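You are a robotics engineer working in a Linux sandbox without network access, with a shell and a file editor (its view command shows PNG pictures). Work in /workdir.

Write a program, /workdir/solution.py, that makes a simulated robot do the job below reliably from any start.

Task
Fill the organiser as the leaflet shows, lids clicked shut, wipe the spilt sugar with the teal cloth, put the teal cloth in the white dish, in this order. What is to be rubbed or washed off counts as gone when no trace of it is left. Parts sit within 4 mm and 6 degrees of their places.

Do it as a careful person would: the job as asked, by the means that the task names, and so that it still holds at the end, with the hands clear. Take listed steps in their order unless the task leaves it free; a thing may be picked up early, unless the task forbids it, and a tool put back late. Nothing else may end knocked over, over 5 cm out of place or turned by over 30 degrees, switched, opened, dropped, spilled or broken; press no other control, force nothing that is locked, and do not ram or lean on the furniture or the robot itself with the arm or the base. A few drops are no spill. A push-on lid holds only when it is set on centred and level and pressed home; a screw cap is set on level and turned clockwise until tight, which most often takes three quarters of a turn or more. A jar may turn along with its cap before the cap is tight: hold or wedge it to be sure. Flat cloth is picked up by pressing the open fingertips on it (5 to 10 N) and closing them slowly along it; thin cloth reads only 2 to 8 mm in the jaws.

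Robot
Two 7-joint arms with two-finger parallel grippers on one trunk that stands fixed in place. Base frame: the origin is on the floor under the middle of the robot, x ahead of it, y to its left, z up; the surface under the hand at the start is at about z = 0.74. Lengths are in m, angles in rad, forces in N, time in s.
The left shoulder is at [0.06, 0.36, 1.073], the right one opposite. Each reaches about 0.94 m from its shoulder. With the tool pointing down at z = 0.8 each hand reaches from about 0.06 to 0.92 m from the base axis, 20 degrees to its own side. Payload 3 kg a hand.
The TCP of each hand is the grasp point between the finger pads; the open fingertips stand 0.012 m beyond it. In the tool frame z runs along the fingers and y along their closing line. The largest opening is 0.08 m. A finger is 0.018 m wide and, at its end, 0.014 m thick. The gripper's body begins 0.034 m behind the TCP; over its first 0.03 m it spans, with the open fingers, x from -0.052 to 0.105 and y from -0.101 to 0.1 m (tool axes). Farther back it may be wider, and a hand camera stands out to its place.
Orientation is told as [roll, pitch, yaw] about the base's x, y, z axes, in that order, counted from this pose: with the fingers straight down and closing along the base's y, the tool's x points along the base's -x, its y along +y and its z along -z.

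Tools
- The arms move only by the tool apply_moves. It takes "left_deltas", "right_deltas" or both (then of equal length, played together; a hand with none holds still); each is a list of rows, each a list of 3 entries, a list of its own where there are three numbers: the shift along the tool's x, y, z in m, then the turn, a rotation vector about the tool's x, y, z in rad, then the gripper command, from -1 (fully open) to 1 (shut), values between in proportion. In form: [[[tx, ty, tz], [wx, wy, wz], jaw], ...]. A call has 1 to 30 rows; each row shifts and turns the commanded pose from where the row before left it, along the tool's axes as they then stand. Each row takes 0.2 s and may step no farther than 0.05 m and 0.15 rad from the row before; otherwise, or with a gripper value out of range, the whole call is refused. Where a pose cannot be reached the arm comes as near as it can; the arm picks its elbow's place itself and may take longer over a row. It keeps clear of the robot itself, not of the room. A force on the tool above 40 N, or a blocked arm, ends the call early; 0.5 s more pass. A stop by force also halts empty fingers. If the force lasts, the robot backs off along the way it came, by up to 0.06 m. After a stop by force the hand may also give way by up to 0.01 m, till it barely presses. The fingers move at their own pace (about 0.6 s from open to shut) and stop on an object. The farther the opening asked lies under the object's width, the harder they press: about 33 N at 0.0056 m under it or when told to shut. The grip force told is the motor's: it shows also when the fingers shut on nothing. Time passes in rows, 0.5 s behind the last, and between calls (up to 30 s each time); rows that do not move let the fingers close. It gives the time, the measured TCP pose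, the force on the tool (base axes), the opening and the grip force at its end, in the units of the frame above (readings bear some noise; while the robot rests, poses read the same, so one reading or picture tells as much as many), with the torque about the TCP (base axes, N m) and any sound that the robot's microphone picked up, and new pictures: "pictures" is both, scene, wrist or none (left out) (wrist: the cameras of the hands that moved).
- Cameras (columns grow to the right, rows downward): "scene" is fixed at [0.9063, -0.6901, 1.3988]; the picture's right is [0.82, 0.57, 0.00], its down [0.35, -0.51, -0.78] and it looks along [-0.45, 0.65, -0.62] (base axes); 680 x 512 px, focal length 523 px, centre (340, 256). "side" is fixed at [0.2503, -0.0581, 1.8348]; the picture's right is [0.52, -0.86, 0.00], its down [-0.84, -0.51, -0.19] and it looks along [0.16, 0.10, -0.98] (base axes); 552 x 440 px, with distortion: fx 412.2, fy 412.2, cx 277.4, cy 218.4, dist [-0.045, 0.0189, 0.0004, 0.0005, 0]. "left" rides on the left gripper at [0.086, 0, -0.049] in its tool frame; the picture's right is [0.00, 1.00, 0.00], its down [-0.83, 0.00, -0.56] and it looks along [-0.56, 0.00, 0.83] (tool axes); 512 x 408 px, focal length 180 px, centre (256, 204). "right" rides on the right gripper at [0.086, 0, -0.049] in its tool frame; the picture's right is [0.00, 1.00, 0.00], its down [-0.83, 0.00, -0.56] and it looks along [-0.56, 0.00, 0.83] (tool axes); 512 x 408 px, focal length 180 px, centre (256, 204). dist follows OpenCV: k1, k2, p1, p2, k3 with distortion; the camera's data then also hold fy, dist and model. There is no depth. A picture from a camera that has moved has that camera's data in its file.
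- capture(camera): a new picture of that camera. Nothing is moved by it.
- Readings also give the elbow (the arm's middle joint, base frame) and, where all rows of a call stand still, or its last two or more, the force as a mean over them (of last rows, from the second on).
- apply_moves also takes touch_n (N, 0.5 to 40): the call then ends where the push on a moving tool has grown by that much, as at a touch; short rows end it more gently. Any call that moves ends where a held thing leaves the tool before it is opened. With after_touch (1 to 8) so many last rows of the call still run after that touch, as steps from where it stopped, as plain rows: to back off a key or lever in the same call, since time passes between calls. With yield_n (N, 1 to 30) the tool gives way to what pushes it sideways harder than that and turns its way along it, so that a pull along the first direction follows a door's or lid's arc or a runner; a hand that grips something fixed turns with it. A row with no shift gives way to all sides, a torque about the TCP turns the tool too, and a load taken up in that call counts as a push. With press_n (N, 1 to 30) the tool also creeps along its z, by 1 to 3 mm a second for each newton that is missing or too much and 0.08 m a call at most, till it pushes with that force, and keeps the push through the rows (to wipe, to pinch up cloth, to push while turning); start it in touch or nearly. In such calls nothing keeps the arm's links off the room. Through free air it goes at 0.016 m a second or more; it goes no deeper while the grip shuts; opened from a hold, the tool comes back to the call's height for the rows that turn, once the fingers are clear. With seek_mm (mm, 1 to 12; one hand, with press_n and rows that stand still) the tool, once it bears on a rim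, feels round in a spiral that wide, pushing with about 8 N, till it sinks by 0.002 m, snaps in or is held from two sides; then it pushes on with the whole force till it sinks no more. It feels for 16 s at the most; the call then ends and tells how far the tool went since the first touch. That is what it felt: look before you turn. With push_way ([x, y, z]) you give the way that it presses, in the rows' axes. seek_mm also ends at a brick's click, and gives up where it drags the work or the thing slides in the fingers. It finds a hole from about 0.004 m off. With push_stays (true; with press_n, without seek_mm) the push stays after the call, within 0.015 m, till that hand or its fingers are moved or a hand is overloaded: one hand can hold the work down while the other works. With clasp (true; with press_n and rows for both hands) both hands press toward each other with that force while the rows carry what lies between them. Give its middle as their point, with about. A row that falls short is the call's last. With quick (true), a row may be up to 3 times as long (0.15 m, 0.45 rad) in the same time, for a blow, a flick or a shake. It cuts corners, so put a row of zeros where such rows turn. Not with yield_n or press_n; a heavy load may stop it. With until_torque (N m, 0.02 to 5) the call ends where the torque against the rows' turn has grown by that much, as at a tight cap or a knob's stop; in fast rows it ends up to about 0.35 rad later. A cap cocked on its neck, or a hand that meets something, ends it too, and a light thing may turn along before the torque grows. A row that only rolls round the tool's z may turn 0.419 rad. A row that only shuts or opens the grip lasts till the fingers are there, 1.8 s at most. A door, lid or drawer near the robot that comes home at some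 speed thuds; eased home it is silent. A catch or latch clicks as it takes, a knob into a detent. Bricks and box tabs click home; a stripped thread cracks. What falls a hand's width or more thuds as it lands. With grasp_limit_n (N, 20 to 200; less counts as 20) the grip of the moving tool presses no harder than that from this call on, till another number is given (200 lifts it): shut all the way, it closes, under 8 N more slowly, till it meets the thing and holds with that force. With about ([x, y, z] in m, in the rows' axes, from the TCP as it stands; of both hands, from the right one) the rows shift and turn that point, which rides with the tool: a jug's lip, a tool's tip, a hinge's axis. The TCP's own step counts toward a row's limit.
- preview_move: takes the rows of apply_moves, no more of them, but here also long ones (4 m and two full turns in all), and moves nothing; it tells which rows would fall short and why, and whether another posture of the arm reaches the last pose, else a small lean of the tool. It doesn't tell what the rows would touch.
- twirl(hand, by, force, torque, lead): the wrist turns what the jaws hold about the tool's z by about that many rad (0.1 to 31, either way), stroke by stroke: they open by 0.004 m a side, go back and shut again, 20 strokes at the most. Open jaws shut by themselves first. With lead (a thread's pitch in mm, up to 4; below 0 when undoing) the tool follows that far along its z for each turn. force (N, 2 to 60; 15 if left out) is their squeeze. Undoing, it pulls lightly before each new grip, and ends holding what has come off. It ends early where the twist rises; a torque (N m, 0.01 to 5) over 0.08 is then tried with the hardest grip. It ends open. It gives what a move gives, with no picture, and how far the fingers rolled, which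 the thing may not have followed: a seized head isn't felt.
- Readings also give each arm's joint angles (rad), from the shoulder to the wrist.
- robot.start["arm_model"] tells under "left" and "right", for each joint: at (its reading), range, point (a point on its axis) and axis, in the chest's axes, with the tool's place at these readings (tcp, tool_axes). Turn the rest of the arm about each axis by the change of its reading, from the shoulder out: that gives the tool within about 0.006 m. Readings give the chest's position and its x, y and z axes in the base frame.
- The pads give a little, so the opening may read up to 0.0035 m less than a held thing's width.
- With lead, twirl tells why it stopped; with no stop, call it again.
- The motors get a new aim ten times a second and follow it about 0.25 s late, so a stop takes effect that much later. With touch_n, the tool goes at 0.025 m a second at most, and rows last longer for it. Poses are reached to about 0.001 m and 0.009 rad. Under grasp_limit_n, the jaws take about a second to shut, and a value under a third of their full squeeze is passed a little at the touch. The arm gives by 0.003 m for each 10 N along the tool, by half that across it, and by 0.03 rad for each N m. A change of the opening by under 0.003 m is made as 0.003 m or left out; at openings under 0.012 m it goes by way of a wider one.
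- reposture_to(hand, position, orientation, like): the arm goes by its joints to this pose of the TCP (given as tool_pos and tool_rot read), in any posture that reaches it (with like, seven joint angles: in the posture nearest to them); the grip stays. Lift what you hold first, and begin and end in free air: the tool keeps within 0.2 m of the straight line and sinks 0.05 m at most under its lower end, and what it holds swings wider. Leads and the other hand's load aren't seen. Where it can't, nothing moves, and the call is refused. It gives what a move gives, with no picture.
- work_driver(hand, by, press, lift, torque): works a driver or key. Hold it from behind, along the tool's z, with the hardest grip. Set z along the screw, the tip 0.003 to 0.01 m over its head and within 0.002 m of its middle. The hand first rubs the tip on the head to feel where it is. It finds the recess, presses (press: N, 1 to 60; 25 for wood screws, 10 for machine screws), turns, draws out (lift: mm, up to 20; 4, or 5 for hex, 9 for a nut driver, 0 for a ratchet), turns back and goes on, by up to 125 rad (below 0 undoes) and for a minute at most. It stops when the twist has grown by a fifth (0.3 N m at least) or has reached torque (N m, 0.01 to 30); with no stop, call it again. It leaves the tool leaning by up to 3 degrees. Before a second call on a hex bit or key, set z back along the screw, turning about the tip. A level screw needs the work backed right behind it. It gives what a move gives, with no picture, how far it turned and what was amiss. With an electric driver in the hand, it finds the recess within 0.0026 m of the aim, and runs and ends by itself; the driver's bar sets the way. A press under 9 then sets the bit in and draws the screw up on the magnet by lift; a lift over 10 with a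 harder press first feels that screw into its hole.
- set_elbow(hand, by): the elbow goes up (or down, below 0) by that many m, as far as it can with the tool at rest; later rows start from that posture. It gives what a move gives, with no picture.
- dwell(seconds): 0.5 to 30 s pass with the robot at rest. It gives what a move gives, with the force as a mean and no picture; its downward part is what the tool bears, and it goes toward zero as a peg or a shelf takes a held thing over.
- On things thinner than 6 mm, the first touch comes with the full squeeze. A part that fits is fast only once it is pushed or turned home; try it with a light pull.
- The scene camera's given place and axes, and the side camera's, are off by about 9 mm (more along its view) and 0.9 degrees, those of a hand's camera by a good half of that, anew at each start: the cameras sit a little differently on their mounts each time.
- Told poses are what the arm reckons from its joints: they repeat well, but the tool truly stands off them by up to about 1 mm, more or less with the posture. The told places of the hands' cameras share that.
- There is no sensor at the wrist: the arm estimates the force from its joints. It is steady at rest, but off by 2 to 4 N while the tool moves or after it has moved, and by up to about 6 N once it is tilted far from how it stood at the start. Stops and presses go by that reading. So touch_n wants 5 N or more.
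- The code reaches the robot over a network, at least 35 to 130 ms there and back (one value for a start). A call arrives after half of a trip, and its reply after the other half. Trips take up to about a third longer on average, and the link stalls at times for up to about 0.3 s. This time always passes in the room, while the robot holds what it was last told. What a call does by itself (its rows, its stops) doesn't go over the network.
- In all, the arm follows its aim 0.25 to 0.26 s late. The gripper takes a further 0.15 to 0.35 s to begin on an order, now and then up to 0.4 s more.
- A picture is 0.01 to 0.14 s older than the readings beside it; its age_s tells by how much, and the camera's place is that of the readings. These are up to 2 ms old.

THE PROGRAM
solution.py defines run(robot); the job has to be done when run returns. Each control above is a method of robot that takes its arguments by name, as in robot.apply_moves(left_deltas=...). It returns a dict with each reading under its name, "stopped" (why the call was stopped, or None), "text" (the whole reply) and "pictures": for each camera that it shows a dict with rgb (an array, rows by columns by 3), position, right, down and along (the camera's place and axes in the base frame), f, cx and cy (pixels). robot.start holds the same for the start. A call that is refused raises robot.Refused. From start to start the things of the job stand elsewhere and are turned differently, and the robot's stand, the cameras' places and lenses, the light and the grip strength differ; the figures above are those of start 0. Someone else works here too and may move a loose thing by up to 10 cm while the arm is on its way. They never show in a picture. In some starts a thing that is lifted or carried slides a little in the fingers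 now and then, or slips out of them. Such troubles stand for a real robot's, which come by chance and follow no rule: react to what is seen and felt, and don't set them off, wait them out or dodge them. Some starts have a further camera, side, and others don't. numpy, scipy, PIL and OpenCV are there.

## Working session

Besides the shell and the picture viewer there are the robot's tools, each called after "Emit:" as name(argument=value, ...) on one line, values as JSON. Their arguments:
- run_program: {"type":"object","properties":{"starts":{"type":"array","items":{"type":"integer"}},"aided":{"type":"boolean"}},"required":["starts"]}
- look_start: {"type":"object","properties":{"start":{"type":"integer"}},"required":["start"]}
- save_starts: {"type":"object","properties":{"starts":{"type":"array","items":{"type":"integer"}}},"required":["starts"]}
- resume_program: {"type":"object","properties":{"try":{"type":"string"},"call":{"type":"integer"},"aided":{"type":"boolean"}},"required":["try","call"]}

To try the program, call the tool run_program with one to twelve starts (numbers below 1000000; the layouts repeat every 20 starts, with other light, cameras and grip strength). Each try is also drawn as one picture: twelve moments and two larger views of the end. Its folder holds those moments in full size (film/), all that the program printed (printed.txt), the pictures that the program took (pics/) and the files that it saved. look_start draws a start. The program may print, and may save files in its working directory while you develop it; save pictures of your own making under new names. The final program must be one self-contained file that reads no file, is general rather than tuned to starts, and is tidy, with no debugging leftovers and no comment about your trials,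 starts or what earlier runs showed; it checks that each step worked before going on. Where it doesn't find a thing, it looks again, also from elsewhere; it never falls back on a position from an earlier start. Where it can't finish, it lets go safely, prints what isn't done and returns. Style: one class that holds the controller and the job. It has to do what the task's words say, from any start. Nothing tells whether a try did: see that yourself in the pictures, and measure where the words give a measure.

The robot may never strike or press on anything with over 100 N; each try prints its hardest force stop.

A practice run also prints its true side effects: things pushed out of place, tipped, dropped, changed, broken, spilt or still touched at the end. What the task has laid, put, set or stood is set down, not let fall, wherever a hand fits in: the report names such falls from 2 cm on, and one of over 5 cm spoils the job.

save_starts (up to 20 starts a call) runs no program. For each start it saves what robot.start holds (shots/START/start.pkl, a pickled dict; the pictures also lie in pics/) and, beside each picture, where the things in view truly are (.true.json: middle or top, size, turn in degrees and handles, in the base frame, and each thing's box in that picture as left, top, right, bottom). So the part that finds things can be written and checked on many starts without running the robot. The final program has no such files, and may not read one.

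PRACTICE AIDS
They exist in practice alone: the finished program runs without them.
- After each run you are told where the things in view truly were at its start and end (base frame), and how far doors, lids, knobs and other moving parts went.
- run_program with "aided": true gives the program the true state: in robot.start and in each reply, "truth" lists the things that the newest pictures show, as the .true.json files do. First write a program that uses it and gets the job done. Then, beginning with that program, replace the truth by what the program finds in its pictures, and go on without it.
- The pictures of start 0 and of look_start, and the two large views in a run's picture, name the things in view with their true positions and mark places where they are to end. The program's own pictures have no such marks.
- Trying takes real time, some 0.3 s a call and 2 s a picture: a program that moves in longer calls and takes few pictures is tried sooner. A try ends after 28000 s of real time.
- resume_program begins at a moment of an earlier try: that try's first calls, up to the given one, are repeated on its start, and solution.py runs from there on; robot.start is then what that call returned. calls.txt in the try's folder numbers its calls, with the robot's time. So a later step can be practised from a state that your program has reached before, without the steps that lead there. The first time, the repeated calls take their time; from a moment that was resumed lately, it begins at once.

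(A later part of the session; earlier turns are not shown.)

Emit:
run_program(starts=[0], aided=true)

```text
start 0: the program ran to its end; ended at 17 s after 20 calls; force stops 0; side effects: none; picture: runs/002_start0/film.png
truly, at the start (base frame, m): tissue holder middle [0.395, 0.191, 0.755], turned 170.0 degrees; tissue pack middle [0.327, 0.037, 0.763], turned 86.0 degrees; peach flask middle [0.59, -0.14, 0.8], turned -136.0 degrees; soy sauce cruet middle [0.375, -0.175, 0.783], turned -163.0 degrees; vinegar cruet middle [0.395, -0.026, 0.783], turned -53.0 degrees; toothpick pot middle [0.398, -0.328, 0.77], turned -118.0 degrees; tissue cover middle [0.623, 0.268, 0.762], turned 151.0 degrees; toothpick cap middle [0.302, -0.17, 0.752], turned -11.0 degrees; teal cloth middle [0.378, 0.341, 0.745], its own corners [[0.324, 0.393, 0.741], [0.322, 0.387, 0.744], [0.321, 0.385, 0.746], [0.329, 0.391, 0.749]], 28% lying open; spilt sugar middle [0.395, 0.0, 0.74], turned 90.0 degrees; white dish top [0.542, -0.348, 0.743], turned 88.0 degrees; white dish middle [0.542, -0.348, 0.748], turned -92.0 degrees; leaflet middle [0.855, -0.086, 0.873], turned -95.0 degrees
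truly, at the end (base frame, m): tissue holder middle [0.395, 0.191, 0.755], turned 170.0 degrees; tissue pack middle [0.327, 0.037, 0.763], turned 86.0 degrees; peach flask middle [0.59, -0.14, 0.8], turned -136.0 degrees; soy sauce cruet middle [0.375, -0.175, 0.783], turned -163.0 degrees; vinegar cruet middle [0.395, -0.026, 0.783], turned -53.0 degrees; toothpick pot middle [0.398, -0.328, 0.77], turned -118.0 degrees; tissue cover middle [0.623, 0.268, 0.762], turned 151.0 degrees; toothpick cap middle [0.302, -0.17, 0.752], turned -11.0 degrees; teal cloth middle [0.378, 0.341, 0.745], its own corners [[0.324, 0.393, 0.741], [0.322, 0.387, 0.744], [0.321, 0.385, 0.746], [0.329, 0.391, 0.749]], 28% lying open; spilt sugar middle [0.395, 0.0, 0.74], turned 90.0 degrees; white dish top [0.542, -0.348, 0.743], turned 88.0 degrees; leaflet middle [0.855, -0.086, 0.873], turned -95.0 degrees; white dish middle [0.542, -0.348, 0.748], turned -92.0 degrees
['Refused', 'start']
left [0.45 0.4  1.05] [0.4502, 0.4006, 1.05] [-0.004, -0.001, 0.0] None
right [ 0.72 -0.19  0.97] [0.7201, -0.1901, 0.9711] [-0.003, -0.445, -0.002] None
taken
right [ 0.74 -0.19  0.9 ] [0.7405, -0.1895, 0.9004] [0.0, -0.463, 0.003] None
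taken
right [ 0.7  -0.19  0.97] [0.6999, -0.19, 0.9686] [0.005, -0.445, 0.002] None
right [ 0.72 -0.08  0.97] [0.7209, -0.0802, 0.9711] [-0.002, -0.447, -0.007] None
taken
right [ 0.74 -0.08  0.9 ] [0.7401, -0.08, 0.9003] [0.002, -0.45, 0.004] None
taken
right [ 0.7  -0.08  0.97] [0.6995, -0.0794, 0.9682] [0.002, -0.45, 0.004] None
right [0.72 0.03 0.97] [0.7214, 0.0291, 0.9701] [-0.009, -0.452, -0.004] None
taken
right [0.74 0.03 0.9 ] [0.7399, 0.0306, 0.8993] [0.005, -0.45, 0.0] None
taken
right [0.7  0.03 0.97] [0.6994, 0.0296, 0.9707] [0.002, -0.449, 0.001] None
right [0.6  0.   0.95] [0.6002, 0.0003, 0.9502] [0.0, -0.002, 0.0] None
taken
right [0.6  0.   0.95] [0.6005, -0.0001, 0.9498] [0.002, 0.553, 0.002] None
taken
```

```bash
cd /workdir; ls -R runs | head -70; cat runs/002_start0/calls.txt | head -30; python3 -c "
import pickle,cv2,numpy as np
ims=[pickle.load(open(f'runs/002_start0/snap{i}.pkl','rb'))['rgb'][:,:,::-1] for i in range(8)]
cv2.imwrite('tmp/a.png',np.vstack([np.hstack(ims[0:8:2]),np.hstack(ims[1:8:2])]))
"
```

```text
runs:
002_start0

runs/002_start0:
calls.txt
film
film.png
pics
printed.txt
snap0.pkl
snap1.pkl
snap2.pkl
snap3.pkl
snap4.pkl
snap5.pkl
snap6.pkl
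snap7.pkl
solution.py

runs/002_start0/film:
00_0s.png
01_0s.png
02_6s.png
03_6s.png
04_6s.png
05_6s.png
06_12s.png
07_12s.png
08_12s.png
09_12s.png
10_17s.png
11_17s.png

runs/002_start0/pics:
000_left.json
000_left.png
000_right.json
000_right.png
000_scene.json
000_scene.png
000_side.json
000_side.png
003_right.json
003_right.png
005_right.json
005_right.png
009_right.json
009_right.png
011_right.json
011_right.png
014_right.json
014_right.png
017_right.json
017_right.png
020_right.json
020_right.png
022_right.json
022_right.png
1 1.8 s apply_moves
2 3.8 s apply_moves
3 3.9 s capture
4 4.9 s apply_moves
5 5.0 s capture
6 6.1 s apply_moves
7 7.3 s apply_moves
8 7.4 s capture
9 8.4 s apply_moves
10 8.5 s capture
11 9.7 s apply_moves
12 10.9 s apply_moves
13 11.0 s capture
14 12.1 s apply_moves
15 12.2 s capture
16 13.6 s apply_moves
17 15.1 s apply_moves
18 15.2 s capture
19 16.8 s apply_moves
20 16.8 s capture
```

View /workdir/tmp/a.png

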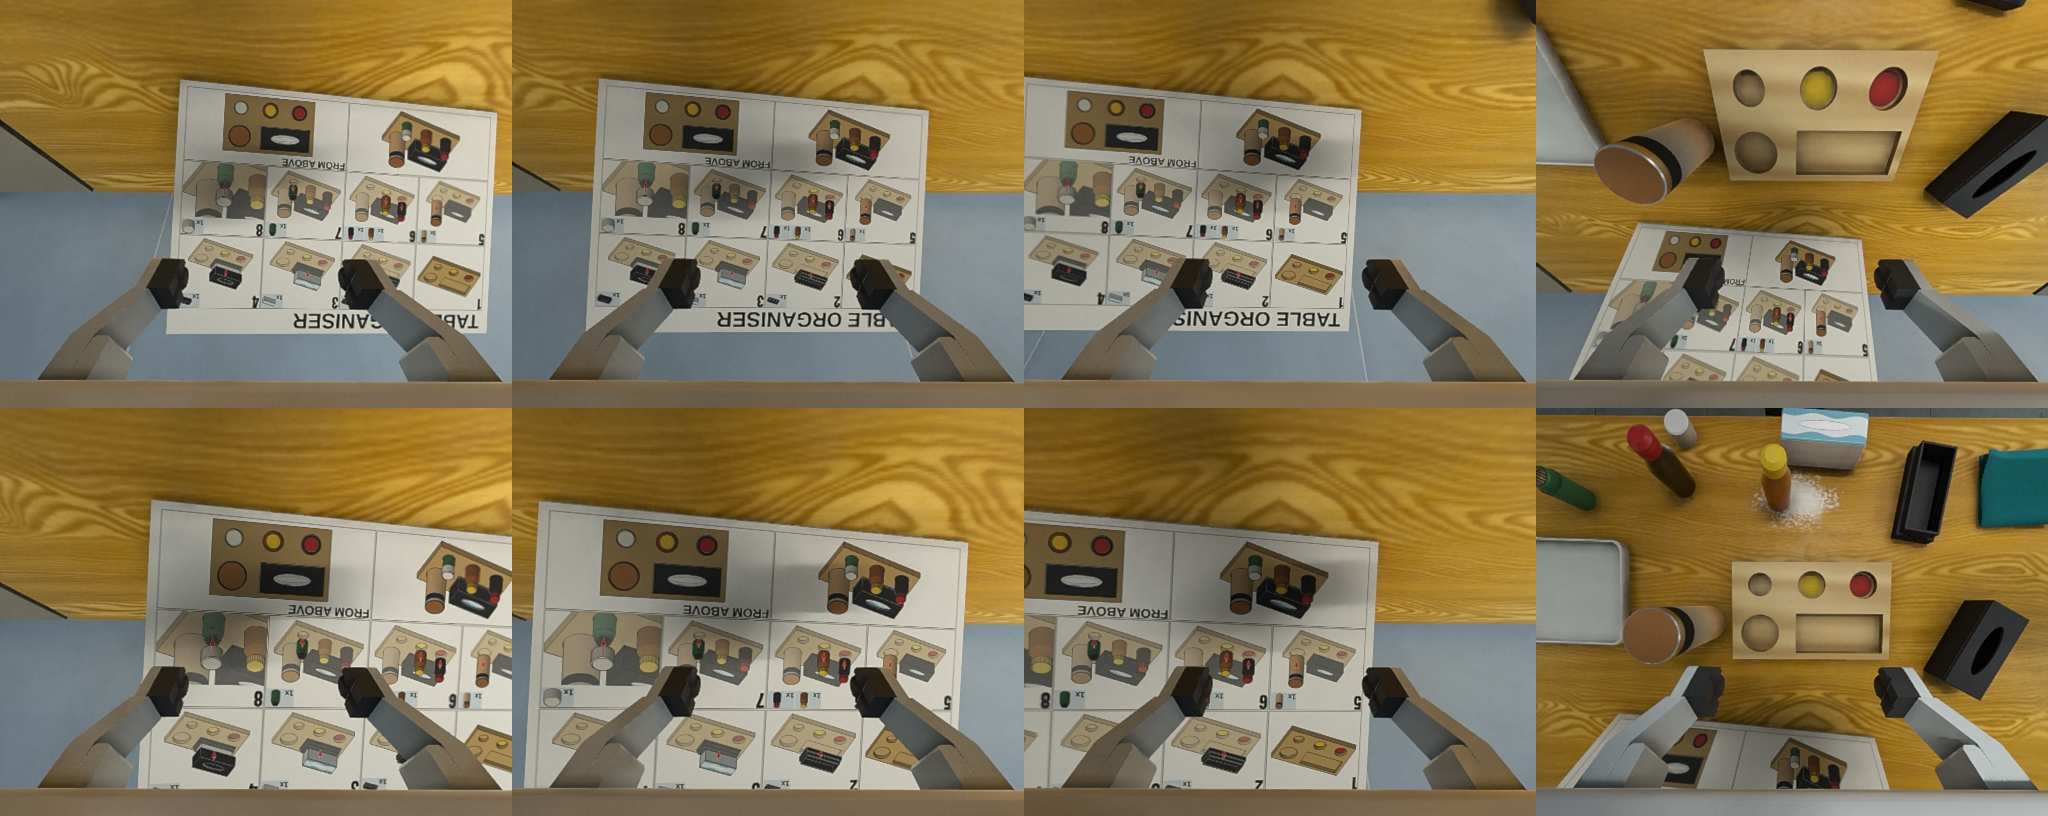

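```bash
cd /workdir; python3 -c "
import pickle,cv2,numpy as np
ims=[pickle.load(open(f'runs/002_start0/snap{i}.pkl','rb'))['rgb'][:,:,::-1] for i in range(8)]
a=cv2.resize(ims[3][90:385,20:460][::-1,::-1],None,fx=3.4,fy=3.4,interpolation=cv2.INTER_CUBIC)
cv2.imwrite('tmp/a.png',a)
"
```

```text
(no output)
```

View /workdir/tmp/a.png

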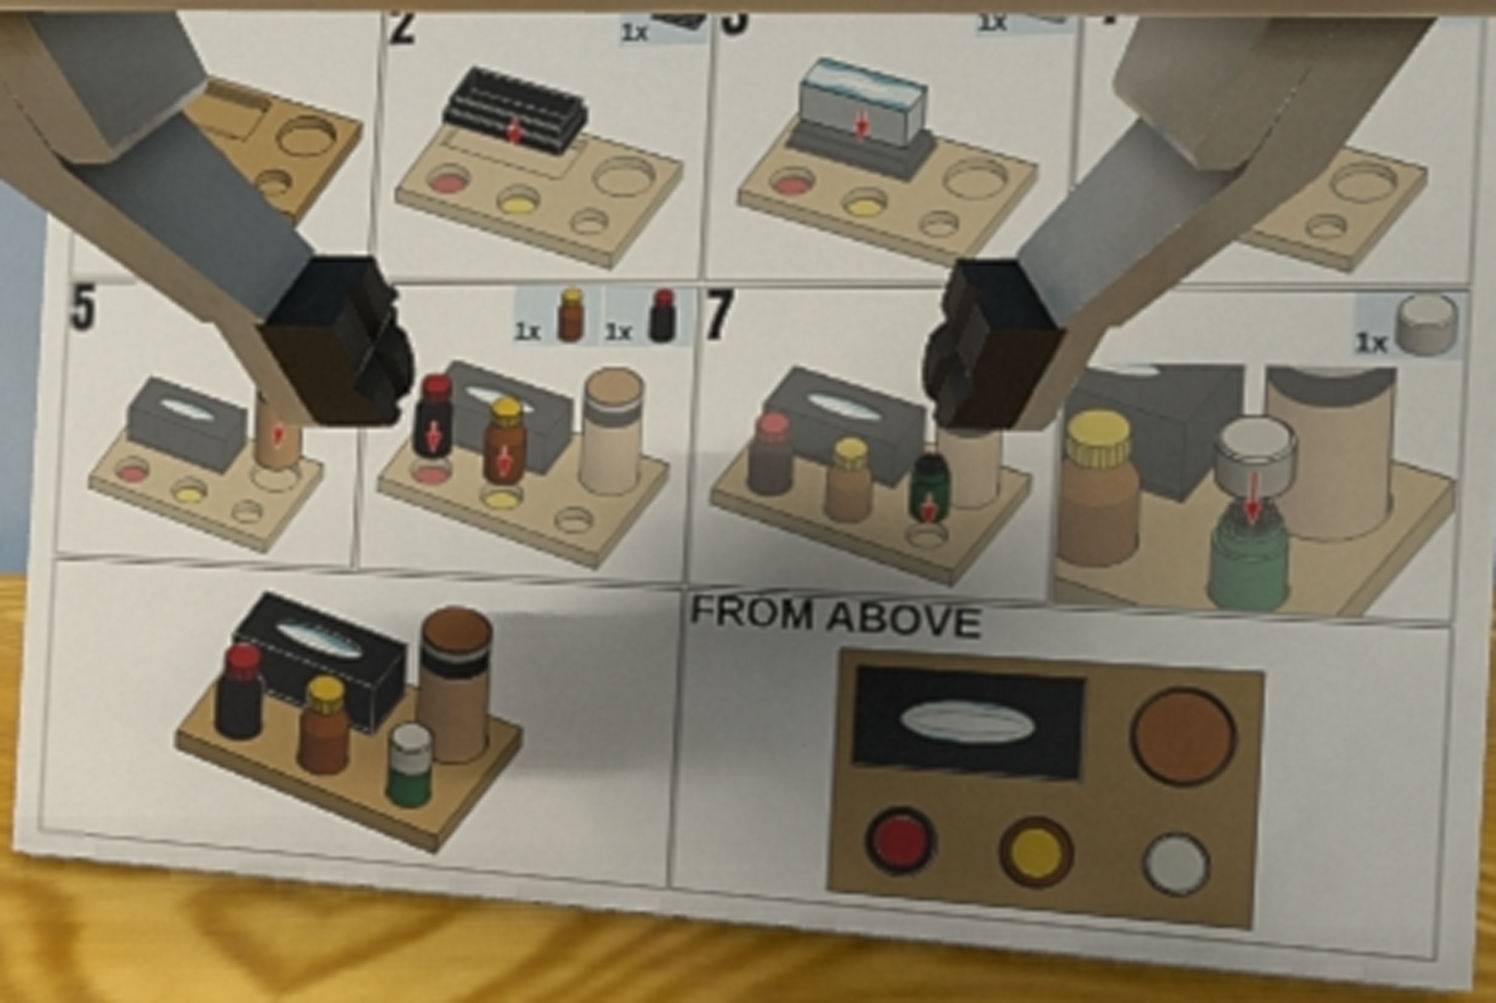

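```bash
cd /workdir
cat > base.py <<'EOF'
import numpy as np, pickle
from scipy.spatial.transform import Rotation as Rot
R0=np.diag([-1.,1,-1])
def rot(rpy): return Rot.from_euler('xyz',rpy).as_matrix()@R0
def rpy(R): return Rot.from_matrix(R@R0).as_euler('xyz')
def yt(yaw,tilt=0.): return rot([0,tilt,yaw])
class B:
    def __init__(s,robot):
        s.r=robot; s.last=robot.start; s.jaw={'left':-1,'right':-1}; s.n=0
        s.truth={}
        s.upd(robot.start)
    def upd(s,r):
        for t in r.get('truth',[]) or []:
            if 'centre' in t: s.truth[t['name']]=t
    def pose(s,h): return np.array(s.last[h+'_tool_pos']),rot(s.last[h+'_tool_rot'])
    def show(s,h,tag=''):
        l=s.last
        print(tag,h,'t',l['clock'],l[h+'_tool_pos'],l[h+'_tool_rot'],'F',l[h+'_wrist_force'],'T',l[h+'_ft_torque'],'w',l[h+'_grip_width'],l[h+'_grip_force'],l['stopped'],[x for x in l['text'].split('\n') if not x.startswith(('left_','right_','clock','chest'))])
    def rows(s,h,p,R,step=0.04,rstep=0.14):
        p0,Ra=s.pose(h); p=np.array(p,float)
        w=Rot.from_matrix(Ra.T@R).as_rotvec()
        n=int(max(1,np.ceil(np.linalg.norm(p-p0)/step),np.ceil(np.linalg.norm(w)/rstep)))
        rows=[]
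        for i in range(n):
            Ri=Ra@Rot.from_rotvec(w*i/n).as_matrix()
            rows.append([list(Ri.T@(p-p0)/n),list(w/n),s.jaw[h]])
        return rows
    def move(s,h,p,R=None,step=0.04,hold=0,**k):
        if R is None: R=s.pose(h)[1]
        rows=s.rows(h,p,R,step)+[[[0,0,0],[0,0,0],s.jaw[h]]]*hold
        for i in range(0,len(rows),30):
            s.last=s.r.apply_moves(**{h+'_deltas':rows[i:i+30]},**k)
            if s.last['stopped']: break
        s.show(h,'move %s'%np.round(p,4))
    def rel(s,h,d,**k): s.move(h,s.pose(h)[0]+np.array(d),**k)
    def still(s,h,n=1,**k):
        s.last=s.r.apply_moves(**{h+'_deltas':[[[0,0,0],[0,0,0],s.jaw[h]]]*n},**k); s.show(h,'still')
    def grip(s,h,w,**k):
        s.jaw[h]=1-w/0.04; s.still(h,1,**k)
    def snap(s,c,name=None):
        r=s.r.capture(camera=c); s.upd(r)
        d=dict(r['pictures'][c]); d['state']={k:v for k,v in s.last.items() if k not in('pictures','arm_model')}; d['truth']=r.get('truth'); d['cam']=c
        pickle.dump(d,open(f'snap{s.n:03d}.pkl','wb')); print('snap',s.n,c,name or ''); s.n+=1
        return r
EOF
cat > exp.py <<'EOF'
def run(robot):
    b=B(robot)
    sc=robot.start['pictures']['scene']
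    b.move('left',[0.45,0.4,1.05],rot([0,0,0]))
    a=sc['along']; d=sc['down']; r=sc['right']
    P=sc['position']+a*0.5+d*0.05
    print(P)
    for x,y,z in ((a,None,d),(-a,None,d),(r,None,d),(-r,None,d),(d,None,-a),(-d,None,-a)):
        y=np.cross(z,x); R=np.stack([x,y,z],1)
        try:
            b.last=robot.reposture_to(hand='right',position=list(P),orientation=list(rpy(R)))
            b.show('right')
            b.snap('scene')
        except robot.Refused as e: print(e)
EOF
cat base.py exp.py > solution.py
```

```text
(no output)
```

Emit:
run_program(starts=[0])

```text
start 0: the program ran to its end; ended at 17 s after 11 calls; force stops 0; side effects: none; picture: runs/003_start0/film.png
truly, at the start (base frame, m): tissue holder middle [0.395, 0.191, 0.755], turned 170.0 degrees; tissue pack middle [0.327, 0.037, 0.763], turned 86.0 degrees; peach flask middle [0.59, -0.14, 0.8], turned -136.0 degrees; soy sauce cruet middle [0.375, -0.175, 0.783], turned -163.0 degrees; vinegar cruet middle [0.395, -0.026, 0.783], turned -53.0 degrees; toothpick pot middle [0.398, -0.328, 0.77], turned -118.0 degrees; tissue cover middle [0.623, 0.268, 0.762], turned 151.0 degrees; toothpick cap middle [0.302, -0.17, 0.752], turned -11.0 degrees; teal cloth middle [0.378, 0.341, 0.745], its own corners [[0.324, 0.393, 0.741], [0.322, 0.387, 0.744], [0.321, 0.385, 0.746], [0.329, 0.391, 0.749]], 28% lying open; spilt sugar middle [0.395, 0.0, 0.74], turned 90.0 degrees; white dish top [0.542, -0.348, 0.743], turned 88.0 degrees; white dish middle [0.542, -0.348, 0.748], turned -92.0 degrees; leaflet middle [0.855, -0.086, 0.873], turned -95.0 degrees
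truly, at the end (base frame, m): tissue holder middle [0.395, 0.191, 0.755], turned 170.0 degrees; tissue pack middle [0.327, 0.037, 0.763], turned 86.0 degrees; peach flask middle [0.59, -0.14, 0.8], turned -136.0 degrees; soy sauce cruet middle [0.375, -0.175, 0.783], turned -163.0 degrees; vinegar cruet middle [0.395, -0.026, 0.783], turned -53.0 degrees; toothpick pot middle [0.398, -0.328, 0.77], turned -118.0 degrees; tissue cover middle [0.623, 0.268, 0.762], turned 151.0 degrees; toothpick cap middle [0.302, -0.17, 0.752], turned -11.0 degrees; teal cloth middle [0.378, 0.341, 0.745], its own corners [[0.324, 0.393, 0.741], [0.322, 0.387, 0.744], [0.321, 0.385, 0.746], [0.329, 0.391, 0.749]], 28% lying open; spilt sugar middle [0.395, 0.0, 0.74], turned 90.0 degrees; white dish top [0.542, -0.348, 0.743], turned 88.0 degrees; white dish middle [0.542, -0.348, 0.748], turned -92.0 degrees; leaflet middle [0.855, -0.086, 0.873], turned -95.0 degrees
move [0.45 0.4  1.05] left t 1.8 [0.4504, 0.4004, 1.0495] [-0.004, -0.001, 0.0] F [0.9, -0.5, -0.3] T [-0.03, -0.03, -0.07] w 0.08 0.1 None ["left joints allow a turn about the tool's z of: [4.363, -2.967]"]
[ 0.700495 -0.393025  1.04966 ]
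 right t 4.1 [0.7004, -0.3929, 1.0504] [-0.003, -0.67, -0.962] F [1.7, 3.0, 0.3] T [-0.27, 0.08, -0.17] w 0.08 0.0 None []
snap 0 scene 
 right t 9.0 [0.7007, -0.393, 1.0494] [0.005, 0.668, 2.18] F [0.6, 0.5, 0.3] T [-0.09, -0.08, -0.13] w 0.08 0.0 None []
snap 1 scene 
 right t 11.9 [0.7002, -0.3928, 1.0501] [0.668, -0.003, -2.536] F [2.1, 1.5, 0.7] T [-0.28, 0.0, -0.19] w 0.08 0.1 None []
snap 2 scene 
 right t 16.8 [0.701, -0.393, 1.0495] [-0.67, -0.002, 0.602] F [1.1, 1.3, -1.6] T [-0.32, -0.1, -0.1] w 0.08 0.1 None []
snap 3 scene 
it found no way there; nothing moved
it found no way there; nothing moved
```

```bash
cd /workdir; cat > dev.py <<'EOF'
import pickle,cv2,numpy as np,glob
from scipy.spatial.transform import Rotation as Rot
R0=np.diag([-1.,1,-1])
def rot(rpy): return Rot.from_euler('xyz',rpy).as_matrix()@R0
def load(run,i): return pickle.load(open(glob.glob(f'runs/{run}*/snap{i:03d}.pkl')[0],'rb'))
def proj(c,P):
    P=np.asarray(P,float)-c['position']
    z=P@c['along']
    return np.stack([c['cx']+c['f']*(P@c['right'])/z,c['cy']+c['f']*(P@c['down'])/z],-1)
def grid(ims,n):
    ims=list(ims)
    H=max(i.shape[0] for i in ims);W=max(i.shape[1] for i in ims)
    ims=[cv2.copyMakeBorder(i,0,H-i.shape[0],0,W-i.shape[1],0) for i in ims]
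    while len(ims)%n: ims.append(np.zeros_like(ims[0]))
    return np.vstack([np.hstack(ims[i:i+n]) for i in range(0,len(ims),n)])
def save(im,name='a'): cv2.imwrite(f'tmp/{name}.png',np.ascontiguousarray(im[:,:,::-1]) if im.ndim==3 else im)
def ortho(c,O,U,V,ur,vr,res):
    u=np.arange(ur[0],ur[1],res);v=np.arange(vr[0],vr[1],res)
    P=O+u[None,:,None]*U+v[:,None,None]*V
    q=proj(c,P).astype(np.float32)-0.5
    return cv2.remap(c['rgb'],q[...,0],q[...,1],cv2.INTER_CUBIC)
def rule(im,ur,vr,res,step=0.02):
    for u in np.arange(np.ceil(ur[0]/step)*step,ur[1],step):
        x=int(round((u-ur[0])/res)); im[::4,min(x,im.shape[1]-1)]=(255,0,255); cv2.putText(im,'%d'%round(u*1000),(x+1,10),0,0.35,(255,255,0),1)
    for v in np.arange(np.ceil(vr[0]/step)*step,vr[1],step):
        y=int(round((v-vr[0])/res)); im[min(y,im.shape[0]-1),::4]=(255,0,255); cv2.putText(im,'%d'%round(v*1000),(0,y-1),0,0.35,(255,255,0),1)
    return im
EOF
python3 -c "
from dev import *
ims=[]
for i in range(4):
    c=load('003',i); st=c['state']; p=np.array(st['right_tool_pos']); R=rot(st['right_tool_rot'])
    U=R[:,1] if i<2 else R[:,0]
    ur=(-0.16,0.16); vr=(-0.23,0.04)
    im=ortho(c,p,U,R[:,2],ur,vr,0.0004)
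    ims.append(rule(im,ur,vr,0.0004))
save(grid(ims,2))
"
```

```text
(no output)
```

View /workdir/tmp/a.png

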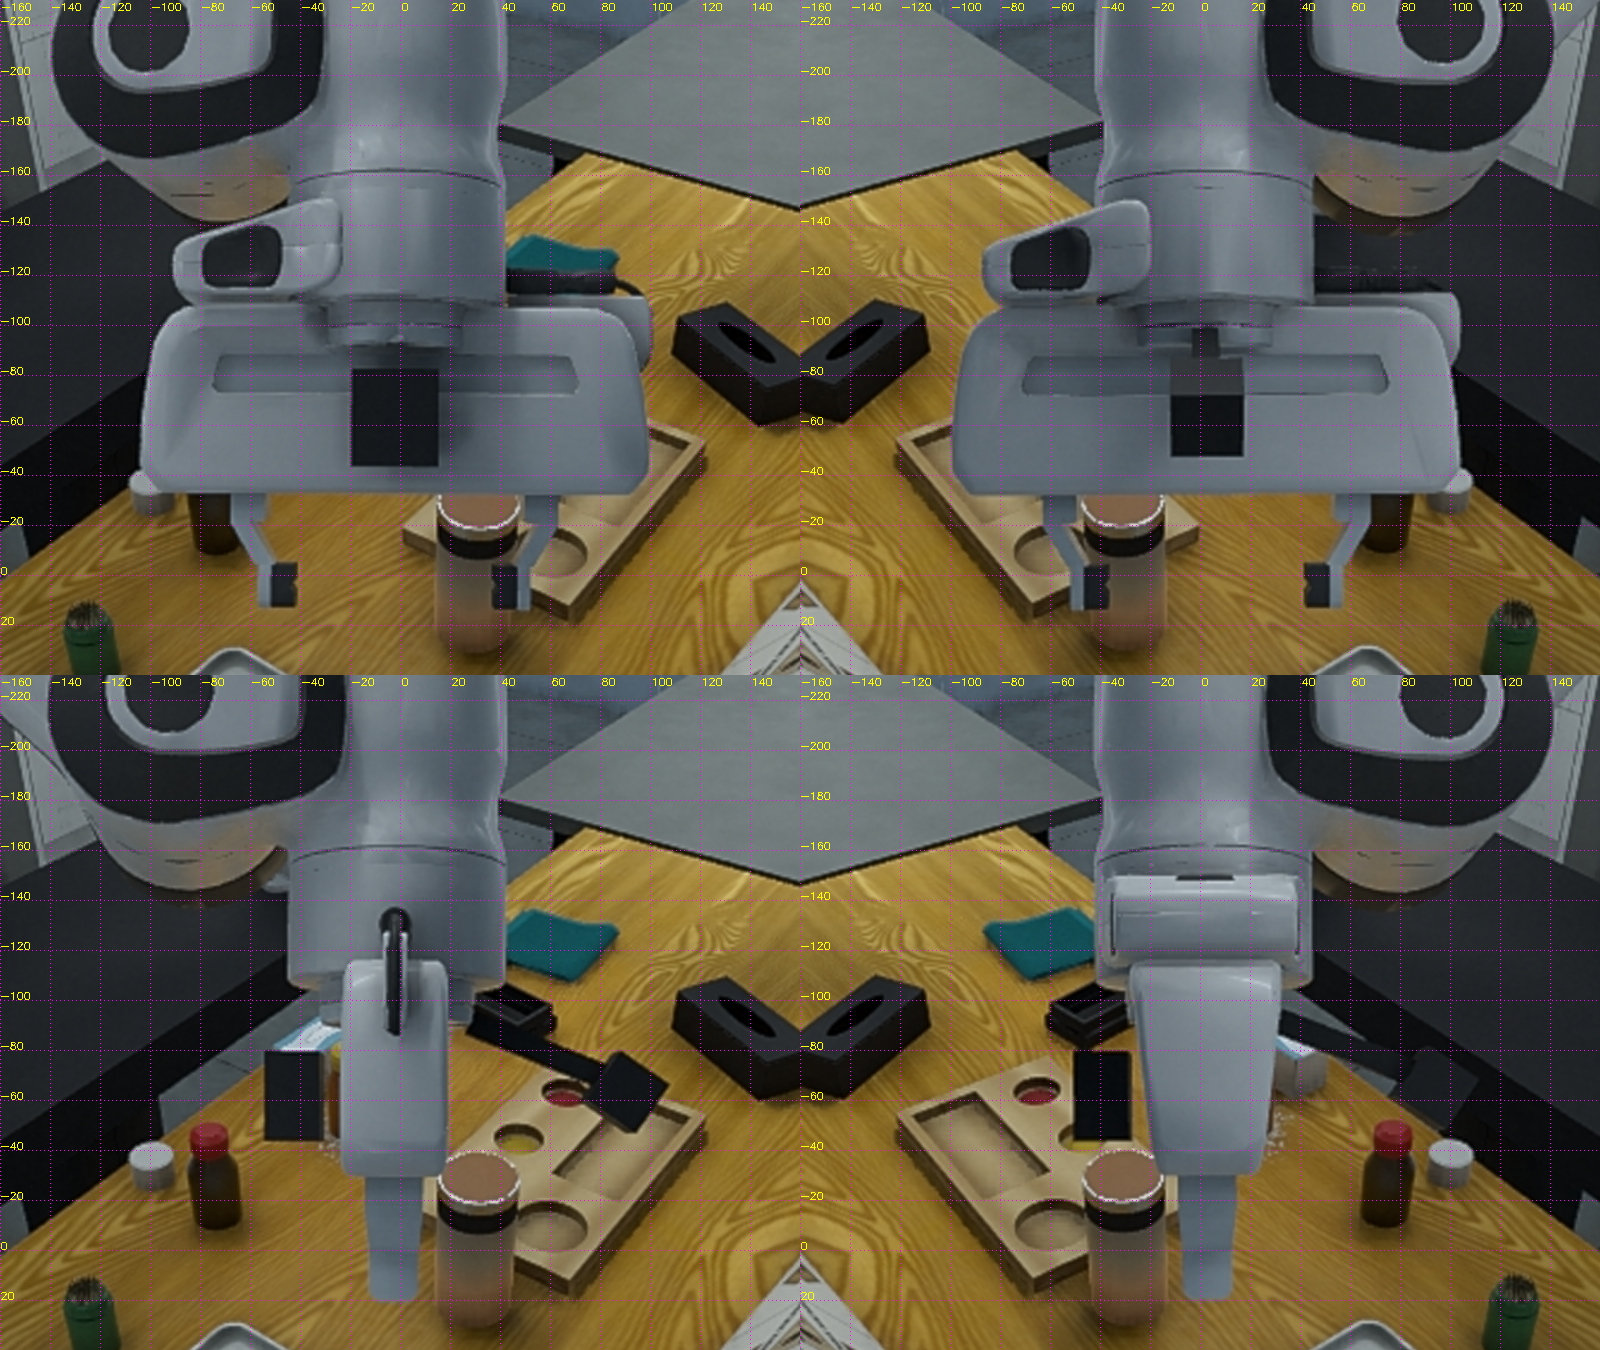

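```bash
cd /workdir
cat >> base.py <<'EOF'
CAM=np.array([0.086,0,-0.049]); LOOK=np.array([-0.56,0,0.83])
def viewpose(target,dist,yaw,tilt):
    R=yt(yaw,tilt)
    return np.array(target)-R@LOOK*dist-R@CAM,R
EOF
cat > exp.py <<'EOF'
def run(robot):
    b=B(robot)
    b.move('left',[0.35,0.55,1.1],rot([0,0,0]))
    T=[0.57,0.0,0.76]
    for yaw,tilt,dist in ((0,0.6,0.3),(0,0.0,0.28),(0.8,0.3,0.25),(1.57,0.6,0.25),(1.57,0,0.28),(0,0.5,0.2),(-0.8,0.3,0.25),(-1.57,0.4,0.25),(-1.57,0.0,0.3),(0,0.6,0.17)):
        b.move('right',*viewpose(T,dist,yaw,tilt),hold=2); b.snap('right')
    b.move('right',[0.5,0,1.0],yt(0))
    b.move('right',[0.5,-0.3,1.0],yt(0))
    def look(h,T,views):
        for yaw,tilt,dist in views:
            p,R=viewpose(T,dist,yaw,tilt)
            b.move(h,p+[0,0,0.08],R)
            b.move(h,p,R,hold=2); b.snap(h)
            b.rel(h,[0,0,0.08])
    look('right',[0.398,-0.328,0.78],[(0,0.6,0.11),(0,-0.3,0.15),(0.9,-0.3,0.15)])
    b.move('right',[0.4,-0.2,1.0],yt(0))
    look('right',[0.302,-0.17,0.77],[(0,0.4,0.14),(1.2,-0.3,0.16)])
    look('right',[0.375,-0.175,0.80],[(0,0.6,0.13),(1.2,-0.3,0.17)])
    b.move('right',[0.4,-0.4,1.05],yt(0))
    b.move('left',[0.4,0.2,1.0],yt(0))
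    look('left',[0.395,0.191,0.76],[(0,0.6,0.15),(0,-0.1,0.2),(-1.4,0.6,0.15),(-1.74,-0.3,0.17)])
    b.move('left',[0.6,0.25,1.0],yt(0))
    look('left',[0.623,0.268,0.77],[(0,0.6,0.16),(-0.5,-0.1,0.2),(1.0,-0.2,0.17)])
EOF
cat base.py exp.py > solution.py
```

```text
(no output)
```

Emit:
run_program(starts=[0], aided=true)

```text
start 0: the program ran to its end; ended at 112 s after 83 calls; force stops 0; side effects: none; picture: runs/004_start0/film.png
truly, at the start (base frame, m): tissue holder middle [0.395, 0.191, 0.755], turned 170.0 degrees; tissue pack middle [0.327, 0.037, 0.763], turned 86.0 degrees; peach flask middle [0.59, -0.14, 0.8], turned -136.0 degrees; soy sauce cruet middle [0.375, -0.175, 0.783], turned -163.0 degrees; vinegar cruet middle [0.395, -0.026, 0.783], turned -53.0 degrees; toothpick pot middle [0.398, -0.328, 0.77], turned -118.0 degrees; tissue cover middle [0.623, 0.268, 0.762], turned 151.0 degrees; toothpick cap middle [0.302, -0.17, 0.752], turned -11.0 degrees; teal cloth middle [0.378, 0.341, 0.745], its own corners [[0.324, 0.393, 0.741], [0.322, 0.387, 0.744], [0.321, 0.385, 0.746], [0.329, 0.391, 0.749]], 28% lying open; spilt sugar middle [0.395, 0.0, 0.74], turned 90.0 degrees; white dish top [0.542, -0.348, 0.743], turned 88.0 degrees; white dish middle [0.542, -0.348, 0.748], turned -92.0 degrees; leaflet middle [0.855, -0.086, 0.873], turned -95.0 degrees
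truly, at the end (base frame, m): tissue holder middle [0.395, 0.191, 0.755], turned 170.0 degrees; tissue pack middle [0.327, 0.037, 0.763], turned 86.0 degrees; peach flask middle [0.59, -0.14, 0.8], turned -136.0 degrees; soy sauce cruet middle [0.375, -0.175, 0.783], turned -163.0 degrees; vinegar cruet middle [0.395, -0.026, 0.783], turned -53.0 degrees; toothpick pot middle [0.398, -0.328, 0.77], turned -118.0 degrees; tissue cover middle [0.623, 0.268, 0.762], turned 151.0 degrees; toothpick cap middle [0.302, -0.17, 0.752], turned -11.0 degrees; teal cloth middle [0.378, 0.341, 0.745], its own corners [[0.324, 0.393, 0.741], [0.322, 0.387, 0.744], [0.321, 0.385, 0.746], [0.329, 0.391, 0.749]], 28% lying open; spilt sugar middle [0.395, 0.0, 0.74], turned 90.0 degrees; white dish top [0.542, -0.348, 0.743], turned 88.0 degrees; white dish middle [0.542, -0.348, 0.748], turned -92.0 degrees; leaflet middle [0.855, -0.086, 0.873], turned -95.0 degrees
 [0.06, 0.3, 0.34] w 0.08 0.1 None ["left joints allow a turn about the tool's z of: [1.396, -4.189]"]
snap 20 left 
move [0.4016 0.2274 0.9248] left t 91.9 [0.4018, 0.2261, 0.925] [-0.002, -0.293, -1.738] F [0.6, 1.0, -0.2] T [-0.17, 0.08, 0.26] w 0.08 0.0 None ["left joints allow a turn about the tool's z of: [2.967, -4.014]"]
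move [0.6  0.25 1.  ] left t 95.8 [0.5998, 0.2507, 1.0004] [-0.002, 0.0, -0.002] F [0.3, -0.4, -0.2] T [-0.05, -0.02, 0.0] w 0.08 0.0 None ["left joints allow a turn about the tool's z of: [3.84, -1.745]"]
move [0.6673 0.268  0.9212] left t 97.6 [0.6672, 0.2683, 0.9209] [-0.001, 0.599, 0.003] F [0.7, -0.5, -0.3] T [0.03, 0.03, 0.15] w 0.08 0.0 None ["left joints allow a turn about the tool's z of: [4.189, -2.094]"]
move [0.6673 0.268  0.8412] left t 99.0 [0.6673, 0.268, 0.8414] [-0.002, 0.599, -0.005] F [0.6, -0.2, 0.3] T [0.03, 0.22, 0.08] w 0.08 0.0 None ["left joints allow a turn about the tool's z of: [4.189, -2.094]"]
snap 21 left 
move [0.6673 0.268  0.9214] left t 100.0 [0.6675, 0.2671, 0.9215] [-0.001, 0.595, -0.005] F [0.4, 0.4, -0.9] T [-0.16, 0.09, 0.26] w 0.08 0.1 None ["left joints allow a turn about the tool's z of: [4.189, -2.094]"]
move [0.59   0.286  0.9638] left t 102.8 [0.591, 0.2845, 0.9643] [0.002, -0.091, -0.5] F [0.6, -0.4, 0.2] T [0.11, 0.15, 0.05] w 0.08 0.0 None ["left joints allow a turn about the tool's z of: [3.142, -2.443]"]
move [0.59   0.286  0.8838] left t 105.1 [0.5896, 0.2871, 0.8842] [0.0, -0.107, -0.497] F [0.6, -0.9, -0.4] T [-0.01, 0.06, 0.09] w 0.08 0.1 None ["left joints allow a turn about the tool's z of: [4.014, -2.618]"]
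snap 22 left 
move [0.5896 0.2871 0.9642] left t 106.2 [0.5894, 0.287, 0.9636] [0.0, -0.107, -0.497] F [1.0, -0.3, 0.1] T [-0.02, 0.23, 0.13] w 0.08 0.1 None ["left joints allow a turn about the tool's z of: [3.142, -2.443]"]
move [0.6082 0.245  0.9384] left t 109.0 [0.6086, 0.2457, 0.939] [0.007, -0.197, 0.998] F [-1.4, 0.8, 0.5] T [-0.13, -0.18, -0.03] w 0.08 0.1 None ["left joints allow a turn about the tool's z of: [5.236, -0.698]"]
move [0.6082 0.245  0.8584] left t 110.6 [0.6081, 0.2445, 0.8578] [-0.003, -0.201, 0.997] F [0.5, -0.3, 0.1] T [0.02, 0.17, 0.01] w 0.08 0.0 None ["left joints allow a turn about the tool's z of: [5.585, -1.396]"]
snap 23 left 
move [0.6081 0.2445 0.9378] left t 111.7 [0.608, 0.2446, 0.9379] [-0.005, -0.199, 0.997] F [0.4, -0.6, -0.5] T [0.02, 0.11, -0.06] w 0.08 0.0 None ["left joints allow a turn about the tool's z of: [5.236, -0.698]"]
```

```bash
cd /workdir; python3 -c "
from dev import *
save(grid([load('004',i)['rgb'] for i in range(12)],4),'a')
save(grid([load('004',i)['rgb'] for i in range(12,24)],4),'b')
"
```

```text
(no output)
```

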